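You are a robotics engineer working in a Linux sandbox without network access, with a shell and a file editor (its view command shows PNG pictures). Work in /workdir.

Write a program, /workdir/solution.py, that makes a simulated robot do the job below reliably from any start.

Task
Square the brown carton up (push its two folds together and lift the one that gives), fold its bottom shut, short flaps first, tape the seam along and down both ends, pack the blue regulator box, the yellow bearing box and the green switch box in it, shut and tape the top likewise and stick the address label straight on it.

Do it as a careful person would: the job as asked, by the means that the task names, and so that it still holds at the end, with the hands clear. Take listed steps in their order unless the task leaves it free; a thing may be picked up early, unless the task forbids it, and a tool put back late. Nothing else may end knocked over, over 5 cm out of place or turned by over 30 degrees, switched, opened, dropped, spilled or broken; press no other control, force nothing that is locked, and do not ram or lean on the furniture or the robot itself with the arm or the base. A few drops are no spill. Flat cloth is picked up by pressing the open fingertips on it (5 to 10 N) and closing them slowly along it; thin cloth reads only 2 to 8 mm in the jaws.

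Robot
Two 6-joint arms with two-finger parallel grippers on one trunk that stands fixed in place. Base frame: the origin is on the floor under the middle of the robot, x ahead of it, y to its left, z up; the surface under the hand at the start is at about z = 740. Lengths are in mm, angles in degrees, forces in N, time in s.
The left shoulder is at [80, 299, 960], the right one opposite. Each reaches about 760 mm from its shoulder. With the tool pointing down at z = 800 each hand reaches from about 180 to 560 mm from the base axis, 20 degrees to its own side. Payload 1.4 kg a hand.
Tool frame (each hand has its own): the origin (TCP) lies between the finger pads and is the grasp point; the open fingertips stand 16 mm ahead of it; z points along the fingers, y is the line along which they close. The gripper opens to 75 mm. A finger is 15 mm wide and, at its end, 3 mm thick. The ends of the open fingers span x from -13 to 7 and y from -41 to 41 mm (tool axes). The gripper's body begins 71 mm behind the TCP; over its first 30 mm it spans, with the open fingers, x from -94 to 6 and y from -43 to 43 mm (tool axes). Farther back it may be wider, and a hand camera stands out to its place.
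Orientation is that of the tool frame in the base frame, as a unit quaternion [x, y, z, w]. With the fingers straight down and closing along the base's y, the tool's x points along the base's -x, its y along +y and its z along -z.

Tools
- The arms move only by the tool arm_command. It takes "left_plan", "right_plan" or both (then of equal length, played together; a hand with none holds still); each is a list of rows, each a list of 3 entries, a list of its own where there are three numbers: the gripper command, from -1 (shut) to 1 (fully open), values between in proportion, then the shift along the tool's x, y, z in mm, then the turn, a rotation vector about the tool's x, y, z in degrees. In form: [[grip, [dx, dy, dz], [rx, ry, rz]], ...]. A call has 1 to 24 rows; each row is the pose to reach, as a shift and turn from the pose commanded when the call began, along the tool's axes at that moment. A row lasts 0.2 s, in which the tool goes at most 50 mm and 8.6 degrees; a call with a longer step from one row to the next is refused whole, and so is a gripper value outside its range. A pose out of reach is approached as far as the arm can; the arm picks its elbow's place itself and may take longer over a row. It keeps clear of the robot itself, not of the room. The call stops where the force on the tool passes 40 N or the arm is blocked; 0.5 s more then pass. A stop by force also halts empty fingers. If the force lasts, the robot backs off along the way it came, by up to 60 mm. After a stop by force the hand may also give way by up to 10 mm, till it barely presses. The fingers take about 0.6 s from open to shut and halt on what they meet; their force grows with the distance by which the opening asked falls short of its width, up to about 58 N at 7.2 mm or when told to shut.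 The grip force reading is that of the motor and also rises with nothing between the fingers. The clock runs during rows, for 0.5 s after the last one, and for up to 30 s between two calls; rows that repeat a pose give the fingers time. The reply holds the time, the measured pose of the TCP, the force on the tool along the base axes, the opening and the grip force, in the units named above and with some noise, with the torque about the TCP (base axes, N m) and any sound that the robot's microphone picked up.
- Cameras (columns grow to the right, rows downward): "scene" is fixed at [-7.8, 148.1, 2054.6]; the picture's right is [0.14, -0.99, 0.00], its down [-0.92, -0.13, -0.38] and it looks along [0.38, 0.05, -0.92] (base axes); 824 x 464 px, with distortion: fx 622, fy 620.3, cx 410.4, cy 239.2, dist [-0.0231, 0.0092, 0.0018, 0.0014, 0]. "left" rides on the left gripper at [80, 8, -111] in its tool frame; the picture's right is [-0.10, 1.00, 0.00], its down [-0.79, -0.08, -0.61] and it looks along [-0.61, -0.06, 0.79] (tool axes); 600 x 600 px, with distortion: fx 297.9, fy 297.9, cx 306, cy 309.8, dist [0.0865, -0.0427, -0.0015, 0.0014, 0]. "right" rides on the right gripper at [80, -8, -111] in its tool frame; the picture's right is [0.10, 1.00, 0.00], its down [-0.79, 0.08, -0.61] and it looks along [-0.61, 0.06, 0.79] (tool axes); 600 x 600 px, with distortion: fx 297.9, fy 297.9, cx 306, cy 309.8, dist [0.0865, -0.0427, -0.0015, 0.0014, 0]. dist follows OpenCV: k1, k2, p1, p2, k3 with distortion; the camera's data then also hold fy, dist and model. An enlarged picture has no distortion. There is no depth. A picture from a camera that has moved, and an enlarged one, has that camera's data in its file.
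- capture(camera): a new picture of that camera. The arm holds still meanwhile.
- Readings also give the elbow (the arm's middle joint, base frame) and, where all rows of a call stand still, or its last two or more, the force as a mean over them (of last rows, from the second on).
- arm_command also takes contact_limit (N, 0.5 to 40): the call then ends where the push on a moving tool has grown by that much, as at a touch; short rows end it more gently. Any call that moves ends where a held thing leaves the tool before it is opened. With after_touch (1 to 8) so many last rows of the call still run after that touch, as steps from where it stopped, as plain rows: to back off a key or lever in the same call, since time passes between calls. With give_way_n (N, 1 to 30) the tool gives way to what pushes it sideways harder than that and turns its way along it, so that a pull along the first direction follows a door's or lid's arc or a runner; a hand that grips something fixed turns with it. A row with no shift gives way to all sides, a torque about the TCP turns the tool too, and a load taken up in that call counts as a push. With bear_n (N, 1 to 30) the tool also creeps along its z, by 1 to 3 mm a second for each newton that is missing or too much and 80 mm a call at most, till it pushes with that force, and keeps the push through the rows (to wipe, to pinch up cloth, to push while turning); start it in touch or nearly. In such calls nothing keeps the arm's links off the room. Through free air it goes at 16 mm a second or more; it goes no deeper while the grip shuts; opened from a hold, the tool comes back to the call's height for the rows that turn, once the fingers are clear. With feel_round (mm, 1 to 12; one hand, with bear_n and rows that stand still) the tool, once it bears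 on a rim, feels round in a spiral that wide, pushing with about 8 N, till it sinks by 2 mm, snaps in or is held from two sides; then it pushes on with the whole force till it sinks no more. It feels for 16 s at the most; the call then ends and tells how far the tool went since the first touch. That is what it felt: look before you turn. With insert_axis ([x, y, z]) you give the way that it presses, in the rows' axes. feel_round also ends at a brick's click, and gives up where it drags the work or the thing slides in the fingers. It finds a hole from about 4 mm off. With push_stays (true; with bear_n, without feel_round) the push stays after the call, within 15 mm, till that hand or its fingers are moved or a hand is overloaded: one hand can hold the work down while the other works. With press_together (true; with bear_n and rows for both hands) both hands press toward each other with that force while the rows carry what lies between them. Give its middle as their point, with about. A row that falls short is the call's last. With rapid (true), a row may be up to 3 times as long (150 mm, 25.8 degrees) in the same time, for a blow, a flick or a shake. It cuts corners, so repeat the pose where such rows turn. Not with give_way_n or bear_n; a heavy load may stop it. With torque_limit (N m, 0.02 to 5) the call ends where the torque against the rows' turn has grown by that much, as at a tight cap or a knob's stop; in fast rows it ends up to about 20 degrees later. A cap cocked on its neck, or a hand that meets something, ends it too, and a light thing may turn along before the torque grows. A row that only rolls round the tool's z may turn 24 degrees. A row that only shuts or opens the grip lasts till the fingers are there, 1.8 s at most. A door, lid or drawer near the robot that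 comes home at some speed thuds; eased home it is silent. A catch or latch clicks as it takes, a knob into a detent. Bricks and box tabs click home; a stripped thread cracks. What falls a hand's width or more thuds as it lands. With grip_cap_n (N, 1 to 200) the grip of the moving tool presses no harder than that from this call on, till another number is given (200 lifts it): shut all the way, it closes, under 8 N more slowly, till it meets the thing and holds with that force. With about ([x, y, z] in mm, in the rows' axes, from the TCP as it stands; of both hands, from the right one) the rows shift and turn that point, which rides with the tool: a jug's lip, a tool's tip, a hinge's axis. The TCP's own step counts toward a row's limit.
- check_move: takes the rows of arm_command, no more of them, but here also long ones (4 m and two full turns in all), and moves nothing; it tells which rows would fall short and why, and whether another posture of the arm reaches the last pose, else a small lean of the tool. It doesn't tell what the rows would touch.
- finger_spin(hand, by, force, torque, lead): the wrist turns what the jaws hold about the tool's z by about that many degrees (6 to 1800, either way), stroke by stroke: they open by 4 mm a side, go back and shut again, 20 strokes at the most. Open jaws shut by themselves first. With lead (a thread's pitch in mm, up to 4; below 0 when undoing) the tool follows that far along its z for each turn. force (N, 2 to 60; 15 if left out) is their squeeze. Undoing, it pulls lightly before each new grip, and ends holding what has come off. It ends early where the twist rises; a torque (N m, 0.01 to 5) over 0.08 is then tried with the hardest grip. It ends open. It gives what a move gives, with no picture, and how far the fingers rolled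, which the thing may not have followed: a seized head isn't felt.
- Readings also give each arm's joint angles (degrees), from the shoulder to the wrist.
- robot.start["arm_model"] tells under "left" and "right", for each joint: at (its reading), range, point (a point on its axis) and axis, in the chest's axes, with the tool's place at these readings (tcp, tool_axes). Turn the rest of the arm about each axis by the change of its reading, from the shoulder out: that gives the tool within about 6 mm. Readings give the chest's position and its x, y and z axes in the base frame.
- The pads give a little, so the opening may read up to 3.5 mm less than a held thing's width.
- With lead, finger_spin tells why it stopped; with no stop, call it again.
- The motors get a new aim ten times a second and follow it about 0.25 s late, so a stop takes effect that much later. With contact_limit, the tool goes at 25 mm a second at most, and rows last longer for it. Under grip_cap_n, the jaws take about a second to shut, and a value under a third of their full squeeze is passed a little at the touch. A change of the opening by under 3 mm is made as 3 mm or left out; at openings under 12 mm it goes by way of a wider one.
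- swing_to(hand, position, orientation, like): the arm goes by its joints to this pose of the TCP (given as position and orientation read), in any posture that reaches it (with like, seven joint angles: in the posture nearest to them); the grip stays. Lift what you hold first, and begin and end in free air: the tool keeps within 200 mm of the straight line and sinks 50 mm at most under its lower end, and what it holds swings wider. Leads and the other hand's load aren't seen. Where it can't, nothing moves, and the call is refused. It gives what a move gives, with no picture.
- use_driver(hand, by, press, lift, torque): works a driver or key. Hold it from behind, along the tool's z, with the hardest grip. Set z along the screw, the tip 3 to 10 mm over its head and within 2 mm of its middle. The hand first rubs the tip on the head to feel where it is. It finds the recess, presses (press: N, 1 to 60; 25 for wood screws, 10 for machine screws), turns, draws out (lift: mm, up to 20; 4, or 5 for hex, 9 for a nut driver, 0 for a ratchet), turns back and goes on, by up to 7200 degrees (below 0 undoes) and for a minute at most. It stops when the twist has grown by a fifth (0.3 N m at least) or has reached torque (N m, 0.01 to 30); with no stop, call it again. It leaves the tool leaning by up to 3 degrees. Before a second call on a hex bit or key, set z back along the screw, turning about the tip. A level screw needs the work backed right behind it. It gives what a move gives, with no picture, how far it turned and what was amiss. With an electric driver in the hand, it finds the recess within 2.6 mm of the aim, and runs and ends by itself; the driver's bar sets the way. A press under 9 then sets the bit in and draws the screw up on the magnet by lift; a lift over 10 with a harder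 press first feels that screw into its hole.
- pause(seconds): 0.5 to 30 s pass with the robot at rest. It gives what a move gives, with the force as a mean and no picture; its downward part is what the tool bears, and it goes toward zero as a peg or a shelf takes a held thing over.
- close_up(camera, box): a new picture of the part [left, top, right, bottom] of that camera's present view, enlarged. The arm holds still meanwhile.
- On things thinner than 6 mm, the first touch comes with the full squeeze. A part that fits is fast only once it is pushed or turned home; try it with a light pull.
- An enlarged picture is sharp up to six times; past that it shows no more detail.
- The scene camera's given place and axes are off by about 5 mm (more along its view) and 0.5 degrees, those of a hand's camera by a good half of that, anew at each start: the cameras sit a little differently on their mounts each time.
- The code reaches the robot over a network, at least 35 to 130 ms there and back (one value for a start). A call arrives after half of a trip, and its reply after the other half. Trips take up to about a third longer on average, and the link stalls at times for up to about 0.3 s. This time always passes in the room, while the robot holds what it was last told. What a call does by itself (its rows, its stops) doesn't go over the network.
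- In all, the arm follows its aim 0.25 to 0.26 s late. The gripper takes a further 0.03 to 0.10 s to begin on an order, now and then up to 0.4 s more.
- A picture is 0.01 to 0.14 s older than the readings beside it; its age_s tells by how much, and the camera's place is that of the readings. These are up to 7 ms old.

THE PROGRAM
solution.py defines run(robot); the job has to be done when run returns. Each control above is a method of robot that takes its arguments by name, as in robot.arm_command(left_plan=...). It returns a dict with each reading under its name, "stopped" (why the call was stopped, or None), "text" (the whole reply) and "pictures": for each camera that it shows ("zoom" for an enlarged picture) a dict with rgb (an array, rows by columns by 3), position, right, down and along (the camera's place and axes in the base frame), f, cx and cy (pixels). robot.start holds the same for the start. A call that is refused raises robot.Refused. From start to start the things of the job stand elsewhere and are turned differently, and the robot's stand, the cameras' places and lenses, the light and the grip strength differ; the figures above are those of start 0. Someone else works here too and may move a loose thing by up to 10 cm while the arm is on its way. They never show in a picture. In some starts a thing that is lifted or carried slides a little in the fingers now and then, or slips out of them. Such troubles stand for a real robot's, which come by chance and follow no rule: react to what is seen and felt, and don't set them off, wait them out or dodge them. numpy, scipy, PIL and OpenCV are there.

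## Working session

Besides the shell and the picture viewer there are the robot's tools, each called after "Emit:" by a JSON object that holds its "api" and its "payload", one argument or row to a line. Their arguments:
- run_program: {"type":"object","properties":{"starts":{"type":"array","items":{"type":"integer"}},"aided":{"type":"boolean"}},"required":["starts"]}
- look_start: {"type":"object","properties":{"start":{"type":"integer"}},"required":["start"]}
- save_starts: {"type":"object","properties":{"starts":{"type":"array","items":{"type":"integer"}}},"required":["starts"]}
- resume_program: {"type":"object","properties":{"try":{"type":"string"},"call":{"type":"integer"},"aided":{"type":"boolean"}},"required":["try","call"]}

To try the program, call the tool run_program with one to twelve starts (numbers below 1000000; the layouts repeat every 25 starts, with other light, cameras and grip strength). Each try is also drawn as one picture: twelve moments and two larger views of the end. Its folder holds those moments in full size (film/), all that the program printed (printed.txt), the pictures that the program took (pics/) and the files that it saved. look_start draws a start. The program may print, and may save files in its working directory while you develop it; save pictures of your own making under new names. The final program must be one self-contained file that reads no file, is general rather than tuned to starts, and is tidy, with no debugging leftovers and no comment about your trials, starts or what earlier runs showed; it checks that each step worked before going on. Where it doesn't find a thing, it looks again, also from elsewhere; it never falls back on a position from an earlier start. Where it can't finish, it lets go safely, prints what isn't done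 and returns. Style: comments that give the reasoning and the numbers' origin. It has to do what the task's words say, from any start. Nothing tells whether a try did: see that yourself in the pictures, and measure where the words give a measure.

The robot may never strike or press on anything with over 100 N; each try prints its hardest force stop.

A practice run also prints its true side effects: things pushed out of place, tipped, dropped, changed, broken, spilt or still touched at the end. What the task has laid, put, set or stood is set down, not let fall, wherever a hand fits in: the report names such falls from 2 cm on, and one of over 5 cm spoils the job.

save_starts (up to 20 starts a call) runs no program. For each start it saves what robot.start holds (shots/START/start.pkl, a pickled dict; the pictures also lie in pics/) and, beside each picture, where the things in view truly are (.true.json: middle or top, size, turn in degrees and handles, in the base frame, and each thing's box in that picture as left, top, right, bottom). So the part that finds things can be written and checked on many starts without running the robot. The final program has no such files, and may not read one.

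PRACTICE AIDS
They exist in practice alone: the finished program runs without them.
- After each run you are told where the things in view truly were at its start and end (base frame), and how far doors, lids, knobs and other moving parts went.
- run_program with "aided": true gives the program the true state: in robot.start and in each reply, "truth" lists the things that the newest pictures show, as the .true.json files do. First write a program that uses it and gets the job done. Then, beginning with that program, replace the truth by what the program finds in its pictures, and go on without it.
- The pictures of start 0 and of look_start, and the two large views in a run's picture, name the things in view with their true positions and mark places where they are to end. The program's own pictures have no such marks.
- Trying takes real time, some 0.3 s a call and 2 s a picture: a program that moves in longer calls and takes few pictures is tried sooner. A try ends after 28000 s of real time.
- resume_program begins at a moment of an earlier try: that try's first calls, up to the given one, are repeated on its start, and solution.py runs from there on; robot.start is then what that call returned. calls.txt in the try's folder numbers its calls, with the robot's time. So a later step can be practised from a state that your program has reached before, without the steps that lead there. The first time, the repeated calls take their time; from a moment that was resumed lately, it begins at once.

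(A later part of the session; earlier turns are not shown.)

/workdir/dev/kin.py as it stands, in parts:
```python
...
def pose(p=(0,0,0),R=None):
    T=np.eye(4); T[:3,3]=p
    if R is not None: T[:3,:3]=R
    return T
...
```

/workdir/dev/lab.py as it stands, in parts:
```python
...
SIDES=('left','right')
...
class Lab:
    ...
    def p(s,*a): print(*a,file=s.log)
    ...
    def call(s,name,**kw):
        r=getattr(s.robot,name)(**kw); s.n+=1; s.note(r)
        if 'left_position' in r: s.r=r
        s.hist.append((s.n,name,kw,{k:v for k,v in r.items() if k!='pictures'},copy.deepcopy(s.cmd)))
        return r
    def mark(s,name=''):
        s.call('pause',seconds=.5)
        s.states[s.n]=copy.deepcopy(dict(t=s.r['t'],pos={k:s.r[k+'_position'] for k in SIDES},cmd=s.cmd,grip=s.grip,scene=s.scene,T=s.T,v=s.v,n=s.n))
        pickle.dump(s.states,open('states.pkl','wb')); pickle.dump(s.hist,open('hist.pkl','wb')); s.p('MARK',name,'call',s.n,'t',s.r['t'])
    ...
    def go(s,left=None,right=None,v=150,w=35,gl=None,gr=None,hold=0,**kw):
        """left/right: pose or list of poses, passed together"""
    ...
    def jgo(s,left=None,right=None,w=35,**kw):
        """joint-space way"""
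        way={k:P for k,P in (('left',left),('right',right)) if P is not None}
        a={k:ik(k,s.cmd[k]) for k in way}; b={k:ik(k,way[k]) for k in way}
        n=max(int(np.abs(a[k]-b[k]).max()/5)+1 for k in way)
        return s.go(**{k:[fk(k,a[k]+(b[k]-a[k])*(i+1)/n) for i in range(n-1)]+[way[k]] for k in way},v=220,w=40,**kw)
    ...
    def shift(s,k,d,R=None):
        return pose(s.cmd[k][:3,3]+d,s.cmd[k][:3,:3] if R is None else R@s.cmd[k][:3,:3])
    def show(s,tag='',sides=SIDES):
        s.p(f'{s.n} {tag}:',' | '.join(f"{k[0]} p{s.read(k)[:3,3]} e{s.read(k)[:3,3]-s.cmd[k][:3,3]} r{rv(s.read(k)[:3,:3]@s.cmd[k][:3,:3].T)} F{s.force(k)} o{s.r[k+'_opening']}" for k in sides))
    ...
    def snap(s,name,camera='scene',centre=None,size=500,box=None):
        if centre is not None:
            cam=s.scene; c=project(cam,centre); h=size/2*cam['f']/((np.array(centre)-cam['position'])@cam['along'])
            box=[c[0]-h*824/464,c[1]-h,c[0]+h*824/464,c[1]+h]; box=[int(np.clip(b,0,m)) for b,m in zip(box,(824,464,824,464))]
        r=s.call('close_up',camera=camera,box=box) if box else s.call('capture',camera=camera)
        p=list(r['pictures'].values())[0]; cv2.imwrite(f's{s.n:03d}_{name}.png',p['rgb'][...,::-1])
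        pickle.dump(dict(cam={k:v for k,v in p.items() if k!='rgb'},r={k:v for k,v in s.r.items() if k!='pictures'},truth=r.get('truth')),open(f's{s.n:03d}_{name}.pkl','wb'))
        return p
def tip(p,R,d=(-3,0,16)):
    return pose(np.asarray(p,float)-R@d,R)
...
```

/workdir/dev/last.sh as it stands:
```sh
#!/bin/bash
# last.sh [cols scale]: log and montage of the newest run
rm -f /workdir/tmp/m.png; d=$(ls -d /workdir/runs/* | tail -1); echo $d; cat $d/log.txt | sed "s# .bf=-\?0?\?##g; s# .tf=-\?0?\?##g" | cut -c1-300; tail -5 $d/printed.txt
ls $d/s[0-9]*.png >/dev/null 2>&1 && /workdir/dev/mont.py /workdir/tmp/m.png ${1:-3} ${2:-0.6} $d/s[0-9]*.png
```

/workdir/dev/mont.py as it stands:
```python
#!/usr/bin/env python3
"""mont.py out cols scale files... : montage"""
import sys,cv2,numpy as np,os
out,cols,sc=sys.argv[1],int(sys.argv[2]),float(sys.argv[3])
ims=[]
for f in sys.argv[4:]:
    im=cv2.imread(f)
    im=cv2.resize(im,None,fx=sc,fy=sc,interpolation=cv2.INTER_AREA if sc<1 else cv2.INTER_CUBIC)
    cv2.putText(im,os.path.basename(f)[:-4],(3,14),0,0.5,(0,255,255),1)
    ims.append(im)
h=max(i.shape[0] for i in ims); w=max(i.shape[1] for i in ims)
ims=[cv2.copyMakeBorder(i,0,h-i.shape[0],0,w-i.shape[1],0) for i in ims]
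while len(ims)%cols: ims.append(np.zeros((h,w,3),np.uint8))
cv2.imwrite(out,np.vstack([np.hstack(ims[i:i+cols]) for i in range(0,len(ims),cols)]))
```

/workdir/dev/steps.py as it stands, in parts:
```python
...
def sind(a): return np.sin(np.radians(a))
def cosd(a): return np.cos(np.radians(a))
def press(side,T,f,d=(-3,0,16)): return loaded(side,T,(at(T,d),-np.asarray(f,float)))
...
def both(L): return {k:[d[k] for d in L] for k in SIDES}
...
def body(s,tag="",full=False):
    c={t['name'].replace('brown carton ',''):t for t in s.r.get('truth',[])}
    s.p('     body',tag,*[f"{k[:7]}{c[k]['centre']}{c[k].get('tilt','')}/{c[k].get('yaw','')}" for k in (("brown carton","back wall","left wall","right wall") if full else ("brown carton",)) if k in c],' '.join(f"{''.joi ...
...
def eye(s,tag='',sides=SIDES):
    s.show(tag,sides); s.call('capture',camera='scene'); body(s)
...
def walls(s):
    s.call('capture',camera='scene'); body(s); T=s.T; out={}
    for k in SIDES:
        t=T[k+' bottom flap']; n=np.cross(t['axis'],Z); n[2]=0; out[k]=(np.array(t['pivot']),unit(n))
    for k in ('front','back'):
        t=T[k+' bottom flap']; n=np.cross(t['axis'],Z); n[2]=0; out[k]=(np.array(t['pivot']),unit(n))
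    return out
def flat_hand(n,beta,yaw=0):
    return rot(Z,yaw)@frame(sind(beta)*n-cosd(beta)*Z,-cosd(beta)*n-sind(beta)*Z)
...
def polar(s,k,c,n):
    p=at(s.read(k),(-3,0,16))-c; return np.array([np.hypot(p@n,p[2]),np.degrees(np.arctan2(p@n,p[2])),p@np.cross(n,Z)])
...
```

Emit:
{"api": "resume_program", "payload": {
  "try": "031_start0",
  "call": 75,
  "aided": true
}}

```text
start 0: the program ran to its end; ended at 120 s after 7 calls; force stops 0; side effects: carton left bottom is still touched; carton right bottom is still touched; picture: runs/035_start0/film.png
truly, at the start (base frame, mm): blue regulator box middle [582.0, 418.0, 760.0], turned 102.0 degrees; brown carton inside top [410.0, 175.0, 828.0], turned -90.0 degrees; yellow bearing box middle [358.0, 490.0, 755.0], turned -133.0 degrees; green switch box middle [677.0, 339.0, 757.0], turned 87.0 degrees; address label middle [690.0, -60.0, 815.0], turned -90.0 degrees; brown carton back bottom flap middle [361.0, 5.0, 752.0], turned to 0.0 degrees (shut 90.0, open 0.0); brown carton back wall middle [455.0, 5.0, 752.0], turned to 178.0 degrees (shut 90.0, open 0.0); brown carton left bottom flap middle [365.0, 210.0, 749.0], turned to 0.0 degrees (shut 90.0, open 0.0); brown carton front bottom flap middle [361.0, 175.0, 742.0], turned to 0.0 degrees (shut 90.0, open 0.0); brown carton left wall middle [455.0, 210.0, 749.0], turned to 2.0 degrees (shut 90.0, open 0.0); brown carton back top flap middle [549.0, 5.0, 752.0], turned to 0.0 degrees (shut 90.0, open 0.0); red tape gun middle [499.0, -246.0, 769.0], turned 10.0 degrees; brown carton left top flap middle [545.0, 210.0, 749.0], turned to 0.0 degrees (shut 90.0, open 0.0); brown carton front top flap middle [549.0, 175.0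, 742.0], turned to 0.0 degrees (shut 90.0, open 0.0)
truly, at the end (base frame, mm): brown carton middle [319.0, 23.0, 876.0], turned -33.0 degrees; blue regulator box middle [582.0, 418.0, 760.0], turned 102.0 degrees; yellow bearing box middle [358.0, 490.0, 755.0], turned -133.0 degrees; green switch box middle [677.0, 339.0, 757.0], turned 87.0 degrees; address label middle [690.0, -60.0, 815.0], turned -90.0 degrees; brown carton right bottom flap middle [505.0, -35.0, 966.0], turned to 2.9 degrees (shut 90.0, open 0.0); brown carton left bottom flap middle [305.0, 95.0, 966.0], turned to 3.4 degrees (shut 90.0, open 0.0); brown carton back bottom flap middle [491.0, 38.0, 970.0], turned to -0.9 degrees (shut 90.0, open 0.0); brown carton right wall middle [506.0, -37.0, 876.0], turned to 37.0 degrees (shut 90.0, open 0.0); brown carton front bottom flap middle [319.0, 22.0, 970.0], turned to -1.3 degrees (shut 90.0, open 0.0); brown carton left wall middle [304.0, 98.0, 876.0], turned to 37.0 degrees (shut 90.0, open 0.0); brown carton back wall middle [491.0, 37.0, 876.0], turned to 143.0 degrees (shut 90.0, open 0.0); brown carton right top flap middle [506.0, -37.0, 787.0], turned to -0.0 degrees (shut 90.0, open 0.0); brown carton left top flap middle [304.0, 98.0, 787.0], turned to 0.0 degrees (shut 90.0, open 0.0); brown carton back top flap middle [491.0, 37.0, 783.0], turned to 0.2 degrees (shut 90.0, open 0.0); brown carton front top flap middle [320.0, 23.0, 783.0], turned to 1.1 degrees (shut 90.0, open 0.0)
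truly, parts that move: brown carton back bottom flap turns from 90 (shut) to 0 (open) degrees: 0 at the start, -0.9 to 1.4 on the way, -0.9 at the end; brown carton back wall turns from 90 (shut) to 0 (open) degrees: 178 at the start, 98.2 to 178 on the way, 143 at the end; brown carton left bottom flap turns from 90 (shut) to 0 (open) degrees: 0 at the start, -1.3 to 3.4 on the way, 3.4 at the end; brown carton front bottom flap turns from 90 (shut) to 0 (open) degrees: 0 at the start, -1.3 to 0.2 on the way, -1.3 at the end; brown carton left wall turns from 90 (shut) to 0 (open) degrees: 2 at the start, 2 to 81.8 on the way, 37 at the end; brown carton back top flap turns from 90 (shut) to 0 (open) degrees: 0 at the start, 0 to 0.2 on the way, 0.2 at the end; brown carton left top flap turns from 90 (shut) to 0 (open) degrees: 0 at the start, 0 to 0 on the way, 0 at the end; brown carton front top flap turns from 90 (shut) to 0 (open) degrees: 0 at the start, 0 to 1.4 on the way, 1.1 at the end
```

```bash
cd /workdir && sed -i 's/^def body(s,tag=.*$/def body(s,tag="",full=False):/; s/for k in (.brown carton.,.back wall.,.left wall.,.right wall.) if k in c\]/for k in (("brown carton","back wall","left wall","right wall") if full else ("brown carton",)) if k in c]/' dev/steps.py && dev/last.sh 2 0.6 | sed 's/back wa.*right w[^/]*\///'
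```

```text
/workdir/runs/035_start0
resumed from /workdir/runs/031_start0/states.pkl 75
     body  brown c[334.0, 25.0, 876.0]90/-74.0  bbf=1 lbf=-1 bw=98 lw=82 rw=82
79 45: l p[384.1 118.2 972.8] e[-3.   4.2 -1.6] r[0.7 0.5 0.1] F[-4.1  3.1 -2. ] o0.0 | r p[430.7 -48.3 964.6] e[ 0.4 -6.7 -0.9] r[-0.5 -0.1 -0.5] F[-3.4 -2.1 -1.1] o0.0
     body  brown c[319.0, 23.0, 876.0]90/-33.0  bbf=-1 fbf=-1 lbf=3 rbf=3 bw=143 lw=37 rw=37
       [62.1 50.4  8.1] [ 57.7  56.5 -15.3]
MARK short call 82 t 119.7
```

View /workdir/tmp/m.png

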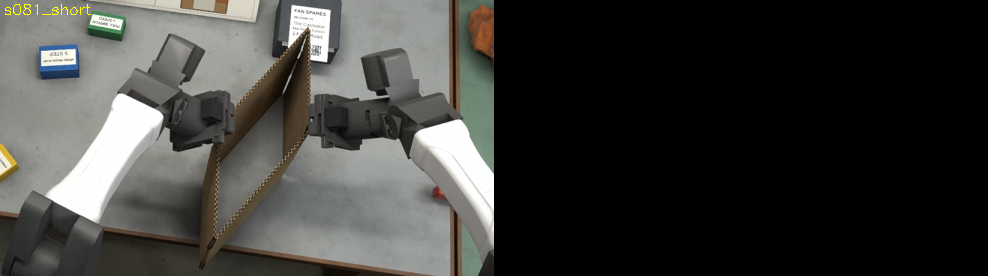

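```bash
cd /workdir
cat >> dev/steps.py <<'EOF'
def sweep(side,c,n,a,f=1,up=0,yaw=0,L=85,k=.40,N=4):
    d=sind(a)*n+cosd(a)*Z; out=-cosd(a)*n+sind(a)*Z
    R=flat_hand(n,np.interp(a,[0,45,90,112,135],[78,72,60,50,36]),yaw); e=c+L*d+up*Z+1.5*out*min(1,a/45)
    return press(side,tip(e+np.interp(a,[0,90],[20,14])*R[:,2],R,(7,0,16)),f*(-k*np.radians(a)/.085*out-N*max(0,cosd(a))*d),(7,0,0))
def fold_short(s,W,peak=150):
    def sp(a,f=1,up=0): return {k:sweep(k,*W[k],a,f,up,(20 if k=='left' else -20)*np.interp(a,[30,90],[1,.3])) for k in SIDES}
    s.jgo(**sp(0,0,40),gl=-1,gr=-1); s.go(**both([sp(0,0,-5),sp(0)]),v=30)
    for aa in ((10,20,30,45),(60,75,90),(105,120),(135,),(peak,)):
        s.go(**both([sp(a) for a in aa]),v=50); eye(s,f'{aa[-1]}'); s.p('      ',*[polar(s,k,*W[k]) for k in SIDES])
        if abs(s.T['left wall']['now']-90)>20: return
    s.snap('held',centre=s.v['S'][:3,3],size=450)
    for T in (3,10,30):
        s.call('pause',seconds=T); eye(s,f'held {T}')
        s.go(**both([sp(a,0,3) for a in np.linspace(peak,60,5)]),v=100); eye(s,'rest'); s.call('pause',seconds=3); eye(s,'rest')
        if T<30: s.go(**both([sp(a,np.interp(a,[70,135],[0,1])) for a in np.linspace(70,peak,5)]),v=60)
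    s.go(**sp(45,0,40))
EOF
```

```text
(no output)
```

Emit:
{"api": "resume_program", "payload": {
  "try": "031_start0",
  "call": 75,
  "aided": true
}}

```text
start 0: the program ran to its end; ended at 205 s after 38 calls; force stops 0; side effects: none; picture: runs/036_start0/film.png
truly, at the start (base frame, mm): blue regulator box middle [582.0, 418.0, 760.0], turned 102.0 degrees; brown carton inside top [410.0, 175.0, 828.0], turned -90.0 degrees; yellow bearing box middle [358.0, 490.0, 755.0], turned -133.0 degrees; green switch box middle [677.0, 339.0, 757.0], turned 87.0 degrees; address label middle [690.0, -60.0, 815.0], turned -90.0 degrees; brown carton back bottom flap middle [361.0, 5.0, 752.0], turned to 0.0 degrees (shut 90.0, open 0.0); brown carton back wall middle [455.0, 5.0, 752.0], turned to 178.0 degrees (shut 90.0, open 0.0); brown carton left bottom flap middle [365.0, 210.0, 749.0], turned to 0.0 degrees (shut 90.0, open 0.0); brown carton front bottom flap middle [361.0, 175.0, 742.0], turned to 0.0 degrees (shut 90.0, open 0.0); brown carton left wall middle [455.0, 210.0, 749.0], turned to 2.0 degrees (shut 90.0, open 0.0); brown carton back top flap middle [549.0, 5.0, 752.0], turned to 0.0 degrees (shut 90.0, open 0.0); red tape gun middle [499.0, -246.0, 769.0], turned 10.0 degrees; brown carton left top flap middle [545.0, 210.0, 749.0], turned to 0.0 degrees (shut 90.0, open 0.0); brown carton front top flap middle [549.0, 175.0, 742.0], turned to 0.0 degrees (shut 90.0, open 0.0)
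truly, at the end (base frame, mm): brown carton middle [331.0, 28.0, 876.0], turned -79.0 degrees; blue regulator box middle [582.0, 418.0, 760.0], turned 102.0 degrees; brown carton inside top [416.0, 45.0, 921.0], turned -79.0 degrees; yellow bearing box middle [358.0, 490.0, 755.0], turned -133.0 degrees; green switch box middle [677.0, 339.0, 757.0], turned 87.0 degrees; address label middle [690.0, -60.0, 815.0], turned -90.0 degrees; brown carton right bottom flap middle [434.0, -35.0, 927.0], turned to 85.5 degrees (shut 90.0, open 0.0); brown carton front bottom flap middle [330.0, 27.0, 970.0], turned to -1.3 degrees (shut 90.0, open 0.0); brown carton left bottom flap middle [400.0, 119.0, 924.0], turned to 89.0 degrees (shut 90.0, open 0.0); brown carton back bottom flap middle [503.0, 56.0, 970.0], turned to -1.3 degrees (shut 90.0, open 0.0); brown carton right wall middle [441.0, -78.0, 876.0], turned to 87.7 degrees (shut 90.0, open 0.0); brown carton left wall middle [393.0, 161.0, 876.0], turned to 87.7 degrees (shut 90.0, open 0.0); brown carton back wall middle [502.0, 56.0, 876.0], turned to 92.3 degrees (shut 90.0, open 0.0); brown carton right top flap middle [441.0, -78.0, 787.0], turned to -0.0 degrees (shut 90.0, open 0.0); brown carton left top flap middle [393.0, 161.0, 787.0], turned to -0.0 degrees (shut 90.0, open 0.0); brown carton back top flap middle [501.0, 55.0, 783.0], turned to 1.7 degrees (shut 90.0, open 0.0)
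truly, parts that move: brown carton back bottom flap turns from 90 (shut) to 0 (open) degrees: 0 at the start, -3.9 to 1.4 on the way, -1.3 at the end; brown carton back wall turns from 90 (shut) to 0 (open) degrees: 178 at the start, 92.3 to 178 on the way, 92.3 at the end; brown carton left bottom flap turns from 90 (shut) to 0 (open) degrees: 0 at the start, -1.3 to 150 on the way, 89 at the end; brown carton front bottom flap turns from 90 (shut) to 0 (open) degrees: 0 at the start, -3.2 to 0.2 on the way, -1.3 at the end; brown carton left wall turns from 90 (shut) to 0 (open) degrees: 2 at the start, 2 to 87.7 on the way, 87.7 at the end; brown carton back top flap turns from 90 (shut) to 0 (open) degrees: 0 at the start, -0.2 to 9.2 on the way, 1.7 at the end; brown carton left top flap turns from 90 (shut) to 0 (open) degrees: 0 at the start, 0 to 0 on the way, -0 at the end; brown carton front top flap turns from 90 (shut) to 0 (open) degrees: 0 at the start, -6.2 to 3.8 on the way, -6 at the end
```

```bash
cd /workdir && dev/last.sh 2 0.6
```

```text
/workdir/runs/036_start0
resumed from /workdir/runs/031_start0/states.pkl 75
     body  brown c[334.0, 25.0, 876.0]90/-74.0 bbf=1 lbf=-1 bw=98 lw=82 rw=82
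80 45: l p[397.1  96.1 991.5] e[13.1 -1.2 27.8] r[-2.  -6.5  0.1] F[-4.3  2.7  3. ] o0.0 | r p[ 447.6  -20.  1001.5] e[11.4  4.6 39. ] r[ 4.2 -7.1  0.8] F[-2.9 -1.9  6.1] o0.0
     body  brown c[336.0, 25.0, 876.0]90/-74.0 bbf=-4 fbf=-3 lbf=35 rbf=38 bw=98 lw=82 rw=82
       [99.5 48.1 -7.3] [108.6  44.9   7.3]
82 90: l p[397.9  63.8 927. ] e[ 19.5 -19.2  31.6] r[-5.  -7.6 -2.3] F[ 0.  -3.4  3.1] o0.0 | r p[423.4   7.  910.5] e[-4.4 18.2 18.7] r[ 5.1 -1.2  2.8] F[-1.2  4.3  2.2] o0.0
     body  brown c[324.0, 22.0, 876.0]90/-77.0 bbf=-2 fbf=-1 lbf=86 rbf=105 ftf=4 bw=92 lw=88 rw=88
       [106.1  90.8  -0.6] [107.9  99.7 -17. ]
84 120: l p[389.6  88.8 869. ] e[ 23.6 -27.2  23.2] r[-6.9 -6.8 -2.3] F[-1.8 -2.6  2.3] o0.0 | r p[426.4 -11.3 881.2] e[-0.9 35.9 39.3] r[ 8.7 -2.5  3.7] F[-5.6  4.1  7.8] o0.0
     body  brown c[320.0, 33.0, 876.0]90/-79.0 bbf=-1 fbf=-1 lbf=125 rbf=134 btf=2 bw=93 lw=87 rw=87
       [100.7 129.4   4.6] [ 99.9 121.  -16.6]
86 135: l p[381.1 112.6 845.9] e[ 20.7 -28.5  13.8] r[-6.2 -5.6 -2.6] F[ 1.  -6.   1.4] o0.0 | r p[429.7 -20.2 872.8] e[-0.3 53.4 44.3] r[11.5 -3.   4.3] F[-7.6  5.7  9.5] o0.0
     body  brown c[320.0, 31.0, 877.0]90/-77.0 bbf=-1 fbf=-1 lbf=150 rbf=144 btf=4 ftf=-1 bw=94 lw=86 rw=86
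       [102.9 150.5  10.3] [ 97.  129.5 -14.6]
88 150: l p[389.9 115.2 844.5] e[ 33.3 -51.1  23.7] r[-8.8 -8.9 -5.6] F[  3.  -15.2   4.6] o0.0 | r p[439.4 -20.5 871.4] e[ 3.9 80.8 52.5] r[14.1 -6.2  7.9] F[-4.2 16.2 13.1] o0.0
     body  brown c[327.0, 33.0, 876.0]90/-77.0 bbf=-1 lbf=150 rbf=144 btf=9 ftf=-6 bw=94 lw=86 rw=86
       [103.3 151.3   1. ] [ 96.7 130.5  -4.6]
91 held 3: l p[390.9 115.3 844.6] e[ 34.3 -51.   23.8] r[-9.  -9.1 -5.6] F[  3.9 -14.5   3.9] o0.0 | r p[439.9 -20.3 871.4] e[ 4.4 81.  52.5] r[14.2 -6.3  7.9] F[-3.9 16.1 12.5] o0.0
     body  brown c[327.0, 33.0, 876.0]90/-78.0 bbf=-1 lbf=150 rbf=144 btf=9 ftf=-6 bw=94 lw=86 rw=86
93 rest: l p[397.7  78.  973.6] e[ 0.3 -1.3 -2.7] r[ 0.6  0.  -0.4] F[ 2.8 -1.   1.7] o0.0 | r p[443.   -5.  970.3] e[-0.8  1.1 -6. ] r[-0.7  0.6 -0.1] F[6.8 2.5 0.1] o0.0
     body  brown c[330.0, 28.0, 876.0]90/-78.0 bbf=-1 fbf=-1 lbf=89 rbf=86 btf=2 bw=92 lw=88 rw=88
95 rest: l p[397.6  78.2 973.5] e[ 0.2 -1.1 -2.8] r[ 0.5  0.1 -0.4] F[ 2.3 -1.2  0.5] o0.0 | r p[442.9  -5.  970.1] e[-0.9  1.1 -6.2] r[-0.7  0.6 -0.1] F[ 3.1  1.4 -0.1] o0.0
     body  brown c[330.0, 28.0, 876.0]90/-78.0 bbf=-1 fbf=-1 lbf=89 rbf=86 btf=2 bw=92 lw=88 rw=88
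98 held 10: l p[392.  116.4 853.6] e[ 35.4 -49.9  32.8] r[-9.9 -9.7 -5.2] F[  0.3 -11.2   8.3] o0.0 | r p[449.5 -24.2 878.7] e[14.  77.1 59.8] r[15.4 -7.8  7.3] F[-3.1 11.7 14. ] o0.0
     body  brown c[334.0, 32.0, 876.0]90/-78.0 bbf=-1 lbf=147 rbf=141 btf=7 ftf=-6 bw=93 lw=87 rw=87
100 rest: l p[397.7  77.7 974.4] e[ 0.3 -1.6 -1.9] r[ 0.5  0.1 -0.2] F[ 2.8 -1.8 -1.2] o0.0 | r p[444.   -6.8 971.8] e[ 0.2 -0.7 -4.5] r[-0.7  0.4  0.1] F[ 4.   0.3 -0.9] o0.0
     body  brown c[330.0, 28.0, 876.0]90/-78.0 bbf=-1 fbf=-1 lbf=89 rbf=86 btf=2 bw=92 lw=88 rw=88
102 rest: l p[397.9  78.2 974.3] e[ 0.5 -1.1 -2. ] r[ 0.5  0.1 -0.2] F[ 2.  -1.1 -0.1] o0.0 | r p[444.   -7.  971.7] e[ 0.2 -0.9 -4.6] r[-0.8  0.3 -0.1] F[3.3 1.4 0.1] o0.0
     body  brown c[330.0, 28.0, 876.0]90/-78.0 bbf=-1 fbf=-1 lbf=89 rbf=86 btf=2 bw=92 lw=88 rw=88
105 held 30: l p[392.7 115.8 854.3] e[ 36.1 -50.5  33.5] r[-10.   -9.9  -4.8] F[  1.1 -10.8   8.8] o0.0 | r p[450.2 -25.2 878.5] e[14.7 76.1 59.6] r[15.2 -7.9  7.1] F[-2.6 11.7 13.4] o0.0
     body  brown c[336.0, 31.0, 876.0]90/-78.0 bbf=-1 lbf=147 rbf=141 btf=7 ftf=-6 bw=93 lw=87 rw=87
107 rest: l p[398.1  77.9 974.3] e[ 0.7 -1.4 -2. ] r[ 0.3  0.1 -0.2] F[ 2.3 -1.5  1.1] o0.0 | r p[443.3  -5.3 972.3] e[-0.5  0.8 -4. ] r[-0.4  0.3  0. ] F[3.4 0.9 0. ] o0.0
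     body  brown c[331.0, 28.0, 876.0]90/-79.0 bbf=-1 fbf=-1 lbf=89 rbf=86 btf=2 bw=92 lw=88 rw=88
109 rest: l p[398.   78.  974.2] e[ 0.6 -1.3 -2.1] r[ 0.3  0.1 -0.2] F[ 2.6 -1.4  0.3] o0.0 | r p[443.3  -5.5 972.3] e[-0.5  0.6 -4. ] r[-0.4  0.3  0. ] F[3.1 1.4 0.2] o0.0
     body  brown c[331.0, 28.0, 876.0]90/-79.0 bbf=-1 fbf=-1 lbf=89 rbf=86 btf=2 bw=92 lw=88 rw=88
MARK short call 113 t 204.5
```

View /workdir/tmp/m.png

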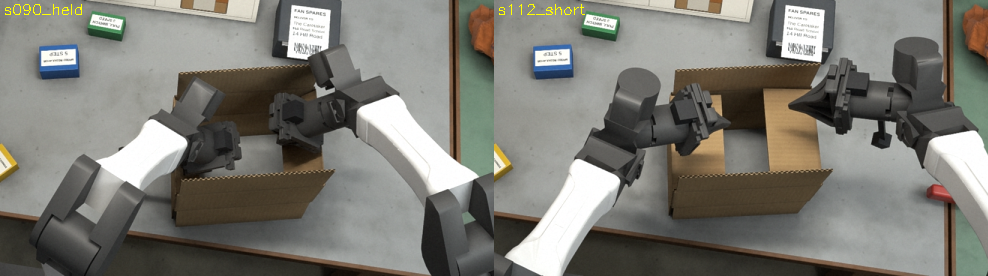

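```bash
cd /workdir
cat >> dev/steps.py <<'EOF'
def hook(side,c,n,a,f=1,up=0,yaw=0,L=85,k=.55,N=4):
    d=sind(a)*n+cosd(a)*Z; out=-cosd(a)*n+sind(a)*Z
    R=flat_hand(-n,np.interp(a,[0,60],[55,45]),yaw); e=c+L*d+up*Z+1.5*out*min(1,a/45)
    return press(side,tip(e+np.interp(a,[0,90],[22,10])*R[:,2],R,(7,0,16)),f*(-k*np.radians(a)/.085*out-N*max(0,cosd(a))*d),(7,0,0))
EOF
cat > solution.py <<'EOF'
import sys; sys.path.insert(0,'/workdir/dev')
from steps import *
def run(robot):
    s=Lab(robot); S=s.v['S']; k='left'
    s.go(right=[s.shift('right',(0,-60,40)),pose((400,-260,1000),FWD)],left=s.shift('left',(0,60,40)))
    W=walls(s)
    N=lambda a,f=1,up=0: sweep(k,*W['front'],a,f,up,-25,k=.55)
    s.jgo(left=N(0,0,60)); s.go(left=[N(0,0,15)]); s.go(left=[N(0,0,-5),N(0)],v=30)
    for aa in ((10,20,30,40),(50,60,70,80,90)):
        s.go(left=[N(a) for a in aa],v=50); s.show('near',(k,)); s.snap('near',centre=S[:3,3],size=450); body(s)
    s.go(left=[N(a,0,10) for a in (80,60,40,20)]+[N(10,0,50)]); W=walls(s)
    Fp=lambda a,f=1,up=0: hook(k,*W['back'],a,f,up,-20)
    s.go(left=[Fp(0,0,45),Fp(0,0,15)]); s.go(left=[Fp(0,0,-5),Fp(0)],v=30)
    for aa in ((10,20,30,40),(50,60,70,80,90)):
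        s.go(left=[Fp(a) for a in aa],v=50); s.show('far',(k,)); s.snap('far',centre=S[:3,3],size=450); body(s)
    s.go(left=[Fp(a,0,10) for a in (80,60,40)]+[Fp(30,0,50),pose((330,260,1020),FWD)]); s.snap('free',centre=S[:3,3],size=450); body(s)
    s.mark('long')
EOF
```

```text
(no output)
```

Emit:
{"api": "resume_program", "payload": {
  "try": "036_start0",
  "call": 113,
  "aided": true
}}

```text
start 0: the program ran to its end; ended at 238 s after 20 calls; force stops 0; side effects: none; picture: runs/037_start0/film.png
truly, at the start (base frame, mm): blue regulator box middle [582.0, 418.0, 760.0], turned 102.0 degrees; brown carton inside top [410.0, 175.0, 828.0], turned -90.0 degrees; yellow bearing box middle [358.0, 490.0, 755.0], turned -133.0 degrees; green switch box middle [677.0, 339.0, 757.0], turned 87.0 degrees; address label middle [690.0, -60.0, 815.0], turned -90.0 degrees; brown carton back bottom flap middle [361.0, 5.0, 752.0], turned to 0.0 degrees (shut 90.0, open 0.0); brown carton back wall middle [455.0, 5.0, 752.0], turned to 178.0 degrees (shut 90.0, open 0.0); brown carton left bottom flap middle [365.0, 210.0, 749.0], turned to 0.0 degrees (shut 90.0, open 0.0); brown carton front bottom flap middle [361.0, 175.0, 742.0], turned to 0.0 degrees (shut 90.0, open 0.0); brown carton left wall middle [455.0, 210.0, 749.0], turned to 2.0 degrees (shut 90.0, open 0.0); brown carton back top flap middle [549.0, 5.0, 752.0], turned to 0.0 degrees (shut 90.0, open 0.0); red tape gun middle [499.0, -246.0, 769.0], turned 10.0 degrees; brown carton left top flap middle [545.0, 210.0, 749.0], turned to 0.0 degrees (shut 90.0, open 0.0); brown carton front top flap middle [549.0, 175.0, 742.0], turned to 0.0 degrees (shut 90.0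, open 0.0)
truly, at the end (base frame, mm): brown carton middle [233.0, 6.0, 872.0], turned -79.0 degrees; blue regulator box middle [582.0, 418.0, 760.0], turned 102.0 degrees; brown carton inside top [316.0, 22.0, 919.0], turned -79.0 degrees; yellow bearing box middle [358.0, 490.0, 755.0], turned -133.0 degrees; green switch box middle [677.0, 339.0, 757.0], turned 87.0 degrees; address label middle [690.0, -60.0, 815.0], turned -90.0 degrees; brown carton left bottom flap middle [301.0, 98.0, 922.0], turned to 88.7 degrees (shut 90.0, open 0.0); brown carton left wall middle [296.0, 140.0, 874.0], turned to 89.2 degrees (shut 90.0, open 0.0); brown carton right wall middle [341.0, -99.0, 875.0], turned to 89.2 degrees (shut 90.0, open 0.0); brown carton right bottom flap middle [332.0, -57.0, 924.0], turned to 86.4 degrees (shut 90.0, open 0.0); brown carton back bottom flap middle [379.0, 32.0, 964.0], turned to 30.1 degrees (shut 90.0, open 0.0); brown carton front bottom flap middle [261.0, 12.0, 953.0], turned to 47.1 degrees (shut 90.0, open 0.0); brown carton left top flap middle [298.0, 140.0, 784.0], turned to 0.1 degrees (shut 90.0, open 0.0); brown carton right top flap middle [343.0, -99.0, 785.0], turned to 0.1 degrees (shut 90.0, open 0.0); brown carton back wall middle [404.0, 36.0, 877.0], turned to 90.8 degrees (shut 90.0, open 0.0); red tape gun middle [432.0, -472.0, 769.0], turned -93.0 degrees
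truly, parts that move: brown carton back bottom flap turns from 90 (shut) to 0 (open) degrees: 0 at the start, -3.9 to 49.6 on the way, 30.1 at the end; brown carton back wall turns from 90 (shut) to 0 (open) degrees: 178 at the start, 90.2 to 178 on the way, 90.8 at the end; brown carton left bottom flap turns from 90 (shut) to 0 (open) degrees: 0 at the start, -1.3 to 150 on the way, 88.7 at the end; brown carton front bottom flap turns from 90 (shut) to 0 (open) degrees: 0 at the start, -3.2 to 90.3 on the way, 47.1 at the end; brown carton left wall turns from 90 (shut) to 0 (open) degrees: 2 at the start, 2 to 89.8 on the way, 89.2 at the end; brown carton back top flap turns from 90 (shut) to 0 (open) degrees: 0 at the start, -2.7 to 9.2 on the way, -1.3 at the end; brown carton left top flap turns from 90 (shut) to 0 (open) degrees: 0 at the start, 0 to 0.1 on the way, 0.1 at the end; brown carton front top flap turns from 90 (shut) to 0 (open) degrees: 0 at the start, -6.2 to 3.8 on the way, 3.4 at the end
```

```bash
cd /workdir && dev/last.sh 3 0.55
```

```text
/workdir/runs/037_start0
resumed from /workdir/runs/036_start0/states.pkl 113
     body  brown c[331.0, 28.0, 876.0]90/-79.0 bbf=-1 fbf=-1 lbf=89 rbf=86 bw=92 lw=88 rw=88
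119 near: l p[ 386.3   34.3 1009.1] e[  8.9 -18.3  45.2] r[-8.2 -6.4 -0.3] F[-3.9 -0.1  6.3] o0.0
     body  brown c[358.0, 28.0, 876.0]90/-78.0 bbf=-1 fbf=12 lbf=89 rbf=86 ftf=-2 bw=92 lw=88 rw=88
121 near: l p[408.3  53.4 924.6] e[ 30.2 -20.2  52. ] r[ -7.  -10.2   1.4] F[-3.8  2.8 10.1] o0.0
     body  brown c[313.0, 28.0, 876.0]90/-75.0 bbf=-1 fbf=90 lbf=90 rbf=90 btf=2 bw=92 lw=88 rw=88
     body  brown c[314.0, 27.0, 876.0]90/-75.0 bbf=-1 fbf=47 lbf=89 rbf=86 bw=92 lw=88 rw=88
127 far: l p[ 450.    50.7 1014.3] e[35.6 -8.8 48.8] r[ -5.5 -11.1   2.5] F[3.  1.3 6. ] o0.0
     body  brown c[293.0, 21.0, 876.0]90/-75.0 bbf=11 fbf=47 lbf=89 rbf=86 btf=-3 bw=92 lw=88 rw=88
129 far: l p[405.7  47.9 939.2] e[ 36.8 -19.2  47.4] r[ -6.1 -10.4   1.5] F[ 3.3 -1.8 10.4] o0.0
     body  brown c[241.0, 7.0, 876.0]90/-77.0 bbf=50 fbf=58 lbf=89 rbf=88 btf=-3 bw=90 lw=90 rw=90
     body  brown c[233.0, 6.0, 872.0]88/-79.0 bbf=30 fbf=47 lbf=89 rbf=86 btf=-1 bw=91 lw=89 rw=89
MARK long call 133 t 238.4
```

View /workdir/tmp/m.png

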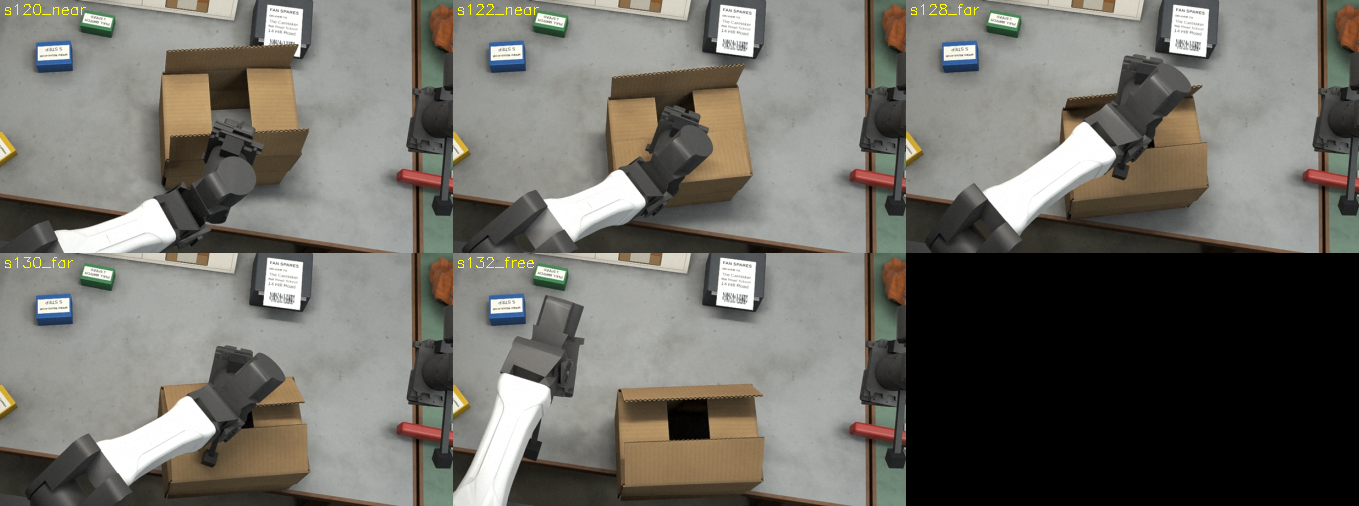

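```bash
cd /workdir
cat >> dev/steps.py <<'EOF'
def crease(a,k): return k*np.radians(min(a,11+.36*(a-11)))/.085
def edge_force(n,a,k):
    """vertical up to 90 deg, then square to the flap"""
    a=max(a,1)
    return -crease(a,k)/sind(a)*Z if a<=90 else crease(a,k)*(cosd(a)*n-sind(a)*Z)
def sweep(side,c,n,a,f=1,up=0,yaw=0,k=.72,back=False):
    e=c+85*(sind(a)*n+cosd(a)*Z)+up*Z+1.5*(-cosd(a)*n+sind(a)*Z)*min(1,a/45)
    R=flat_hand(-n,np.interp(a,[0,40,90],[68,62,52]),yaw) if back else flat_hand(n,np.interp(a,[0,45,90,112,135,150],[78,72,60,50,34,22]),yaw)
    s0=np.interp(a,[0,90],[20,14])
    return press(side,tip(e+s0*R[:,2],R,(7,0,16)),f*edge_force(n,a,k),(7,0,16-s0))
EOF
cat > solution.py <<'EOF'
import sys; sys.path.insert(0,'/workdir/dev')
from steps import *
def run(robot):
    s=Lab(robot); S=s.v['S']; k='left'
    s.go(right=[s.shift('right',(0,-60,40)),pose((400,-260,1000),FWD)],left=s.shift('left',(0,60,40)))
    for name,back in (('front',False),('back',True)):
        W=walls(s)
        N=lambda a,f=1,up=0: sweep(k,*W[name],a,f,up,-20,1.15,back)
        s.go(left=[N(0,0,45),N(0,0,15)]); s.go(left=[N(0,0,-5),N(0)],v=40); eye(s,'on',(k,))
        for aa in ((5,10,15,20),(30,40),(50,60,70,80,90)):
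            s.go(left=[N(a) for a in aa],v=50); eye(s,f'{aa[-1]}',(k,))
        s.snap(name,centre=S[:3,3],size=450)
        s.go(left=[N(a,0,10) for a in (80,60,40)]+[N(30,0,50)])
    s.go(left=pose((330,260,1020),FWD)); s.snap('free',centre=S[:3,3],size=450); body(s)
    s.mark('long')
EOF
```

```text
(no output)
```

Emit:
{"api": "resume_program", "payload": {
  "try": "036_start0",
  "call": 113,
  "aided": true
}}

```text
start 0: the program ran to its end; ended at 246 s after 28 calls; force stops 0; side effects: none; picture: runs/038_start0/film.png
truly, at the start (base frame, mm): blue regulator box middle [582.0, 418.0, 760.0], turned 102.0 degrees; brown carton inside top [410.0, 175.0, 828.0], turned -90.0 degrees; yellow bearing box middle [358.0, 490.0, 755.0], turned -133.0 degrees; green switch box middle [677.0, 339.0, 757.0], turned 87.0 degrees; address label middle [690.0, -60.0, 815.0], turned -90.0 degrees; brown carton back bottom flap middle [361.0, 5.0, 752.0], turned to 0.0 degrees (shut 90.0, open 0.0); brown carton back wall middle [455.0, 5.0, 752.0], turned to 178.0 degrees (shut 90.0, open 0.0); brown carton left bottom flap middle [365.0, 210.0, 749.0], turned to 0.0 degrees (shut 90.0, open 0.0); brown carton front bottom flap middle [361.0, 175.0, 742.0], turned to 0.0 degrees (shut 90.0, open 0.0); brown carton left wall middle [455.0, 210.0, 749.0], turned to 2.0 degrees (shut 90.0, open 0.0); brown carton back top flap middle [549.0, 5.0, 752.0], turned to 0.0 degrees (shut 90.0, open 0.0); red tape gun middle [499.0, -246.0, 769.0], turned 10.0 degrees; brown carton left top flap middle [545.0, 210.0, 749.0], turned to 0.0 degrees (shut 90.0, open 0.0); brown carton front top flap middle [549.0, 175.0, 742.0], turned to 0.0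 degrees (shut 90.0, open 0.0)
truly, at the end (base frame, mm): brown carton middle [289.0, 22.0, 876.0], turned -79.0 degrees; blue regulator box middle [582.0, 418.0, 760.0], turned 102.0 degrees; brown carton inside top [375.0, 39.0, 921.0], turned -79.0 degrees; yellow bearing box middle [358.0, 490.0, 755.0], turned -133.0 degrees; green switch box middle [677.0, 339.0, 757.0], turned 87.0 degrees; address label middle [690.0, -60.0, 815.0], turned -90.0 degrees; brown carton left bottom flap middle [360.0, 115.0, 924.0], turned to 88.9 degrees (shut 90.0, open 0.0); brown carton left wall middle [352.0, 158.0, 876.0], turned to 89.5 degrees (shut 90.0, open 0.0); brown carton right wall middle [398.0, -82.0, 876.0], turned to 89.5 degrees (shut 90.0, open 0.0); brown carton right bottom flap middle [390.0, -39.0, 925.0], turned to 87.2 degrees (shut 90.0, open 0.0); brown carton front bottom flap middle [321.0, 28.0, 957.0], turned to 47.1 degrees (shut 90.0, open 0.0); brown carton back bottom flap middle [431.0, 48.0, 959.0], turned to 43.2 degrees (shut 90.0, open 0.0); brown carton left top flap middle [352.0, 158.0, 787.0], turned to -0.0 degrees (shut 90.0, open 0.0); brown carton right top flap middle [397.0, -82.0, 787.0], turned to -0.0 degrees (shut 90.0, open 0.0); brown carton back wall middle [460.0, 54.0, 876.0], turned to 90.5 degrees (shut 90.0, open 0.0); red tape gun middle [432.0, -472.0, 769.0], turned -93.0 degrees
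truly, parts that move: brown carton back bottom flap turns from 90 (shut) to 0 (open) degrees: 0 at the start, -1.3 to 86.5 on the way, 43.2 at the end; brown carton back wall turns from 90 (shut) to 0 (open) degrees: 178 at the start, 90.2 to 178 on the way, 90.5 at the end; brown carton left bottom flap turns from 90 (shut) to 0 (open) degrees: 0 at the start, 0 to 90.1 on the way, 88.9 at the end; brown carton front bottom flap turns from 90 (shut) to 0 (open) degrees: 0 at the start, -1.3 to 90.3 on the way, 47.1 at the end; brown carton left wall turns from 90 (shut) to 0 (open) degrees: 2 at the start, 2 to 89.8 on the way, 89.5 at the end; brown carton back top flap turns from 90 (shut) to 0 (open) degrees: 0 at the start, -3 to 5.5 on the way, -1.2 at the end; brown carton left top flap turns from 90 (shut) to 0 (open) degrees: 0 at the start, 0 to 0 on the way, -0 at the end; brown carton front top flap turns from 90 (shut) to 0 (open) degrees: 0 at the start, -2.9 to 9.5 on the way, 2.2 at the end
```

```bash
cd /workdir && dev/last.sh 3 0.55
```

```text
/workdir/runs/038_start0
resumed from /workdir/runs/036_start0/states.pkl 113
     body  brown c[331.0, 28.0, 876.0]90/-79.0 bbf=-1 fbf=-1 lbf=89 rbf=86 btf=2 bw=92 lw=88 rw=88
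117 on: l p[ 335.2   29.2 1011.5] e[ 20.6 -27.1  69.3] r[-15.6  -9.3   2.7] F[ 0.3  1.8 11.5] o0.0
     body  brown c[330.0, 28.0, 876.0]90/-79.0 bbf=-1 fbf=-1 lbf=89 rbf=86 btf=2 bw=92 lw=88 rw=88
119 20: l p[ 359.6   34.3 1009.7] e[ 15.8 -20.   57.6] r[-11.3  -8.6   2.1] F[-2.8  1.7  9.7] o0.0
     body  brown c[333.0, 28.0, 876.0]90/-79.0 bbf=-1 fbf=12 lbf=89 rbf=86 btf=3 ftf=-1 bw=92 lw=88 rw=88
121 40: l p[ 385.1   37.8 1002. ] e[ 16.9 -18.   54.8] r[-9.5 -8.7  1.9] F[-3.4  1.4  7.5] o0.0
     body  brown c[337.0, 27.0, 876.0]90/-79.0 bbf=-1 fbf=27 lbf=89 rbf=86 btf=6 ftf=-3 bw=92 lw=88 rw=88
123 90: l p[408.4  51.7 926.4] e[ 25.4 -17.9  46.9] r[-5.9 -9.1  1.5] F[-3.7  3.8  8.3] o0.0
     body  brown c[315.0, 30.0, 876.0]90/-78.0 bbf=-1 fbf=90 lbf=90 rbf=90 btf=4 ftf=2 bw=92 lw=88 rw=88
     body  brown c[315.0, 29.0, 876.0]90/-78.0 bbf=-1 fbf=47 lbf=89 rbf=86 btf=2 ftf=2 bw=92 lw=88 rw=88
   !! 129 stopped in row 18 (left hand): the arm was blocked (hand on something outside); the commanded pose is now the measured one
129 on: l p[ 492.5   57.2 1019.3] e[ 0.2 -3.  -0. ] r[-0.9 -0.7  0.3] F[-1.6 -0.4  0.3] o0.0
     body  brown c[316.0, 29.0, 876.0]90/-78.0 bbf=-1 fbf=47 lbf=89 rbf=86 btf=2 ftf=1 bw=92 lw=88 rw=88
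   !! 131 stopped in row 18 (left hand): the arm was blocked (hand on something outside); the commanded pose is now the measured one
131 20: l p[ 474.3   53.1 1020.8] e[0. 0. 0.] r[0. 0. 0.] F[-0.9  0.5 -0.1] o0.0
     body  brown c[304.0, 26.0, 876.0]90/-78.0 fbf=47 lbf=89 rbf=86 btf=-1 ftf=2 bw=92 lw=88 rw=88
133 40: l p[ 449.    52.6 1012.5] e[ 35.9 -13.   66.7] r[ -8.  -12.3   2.4] F[ 5.6 -0.1 10.6] o0.0
     body  brown c[301.0, 25.0, 876.0]90/-78.0 bbf=13 fbf=47 lbf=89 rbf=86 btf=-3 ftf=4 bw=92 lw=88 rw=88
135 90: l p[405.4  46.5 938.4] e[ 31.6 -18.7  51.9] r[ -6.6 -10.4   1.7] F[ 2.4 -0.1 11.2] o0.0
     body  brown c[291.0, 23.0, 875.0]90/-79.0 bbf=86 fbf=67 lbf=90 rbf=90 btf=-1 ftf=9 bw=90 lw=90 rw=90
     body  brown c[289.0, 22.0, 876.0]90/-79.0 bbf=43 fbf=47 lbf=89 rbf=87 bw=90 lw=90 rw=90
MARK long call 141 t 246.0
```

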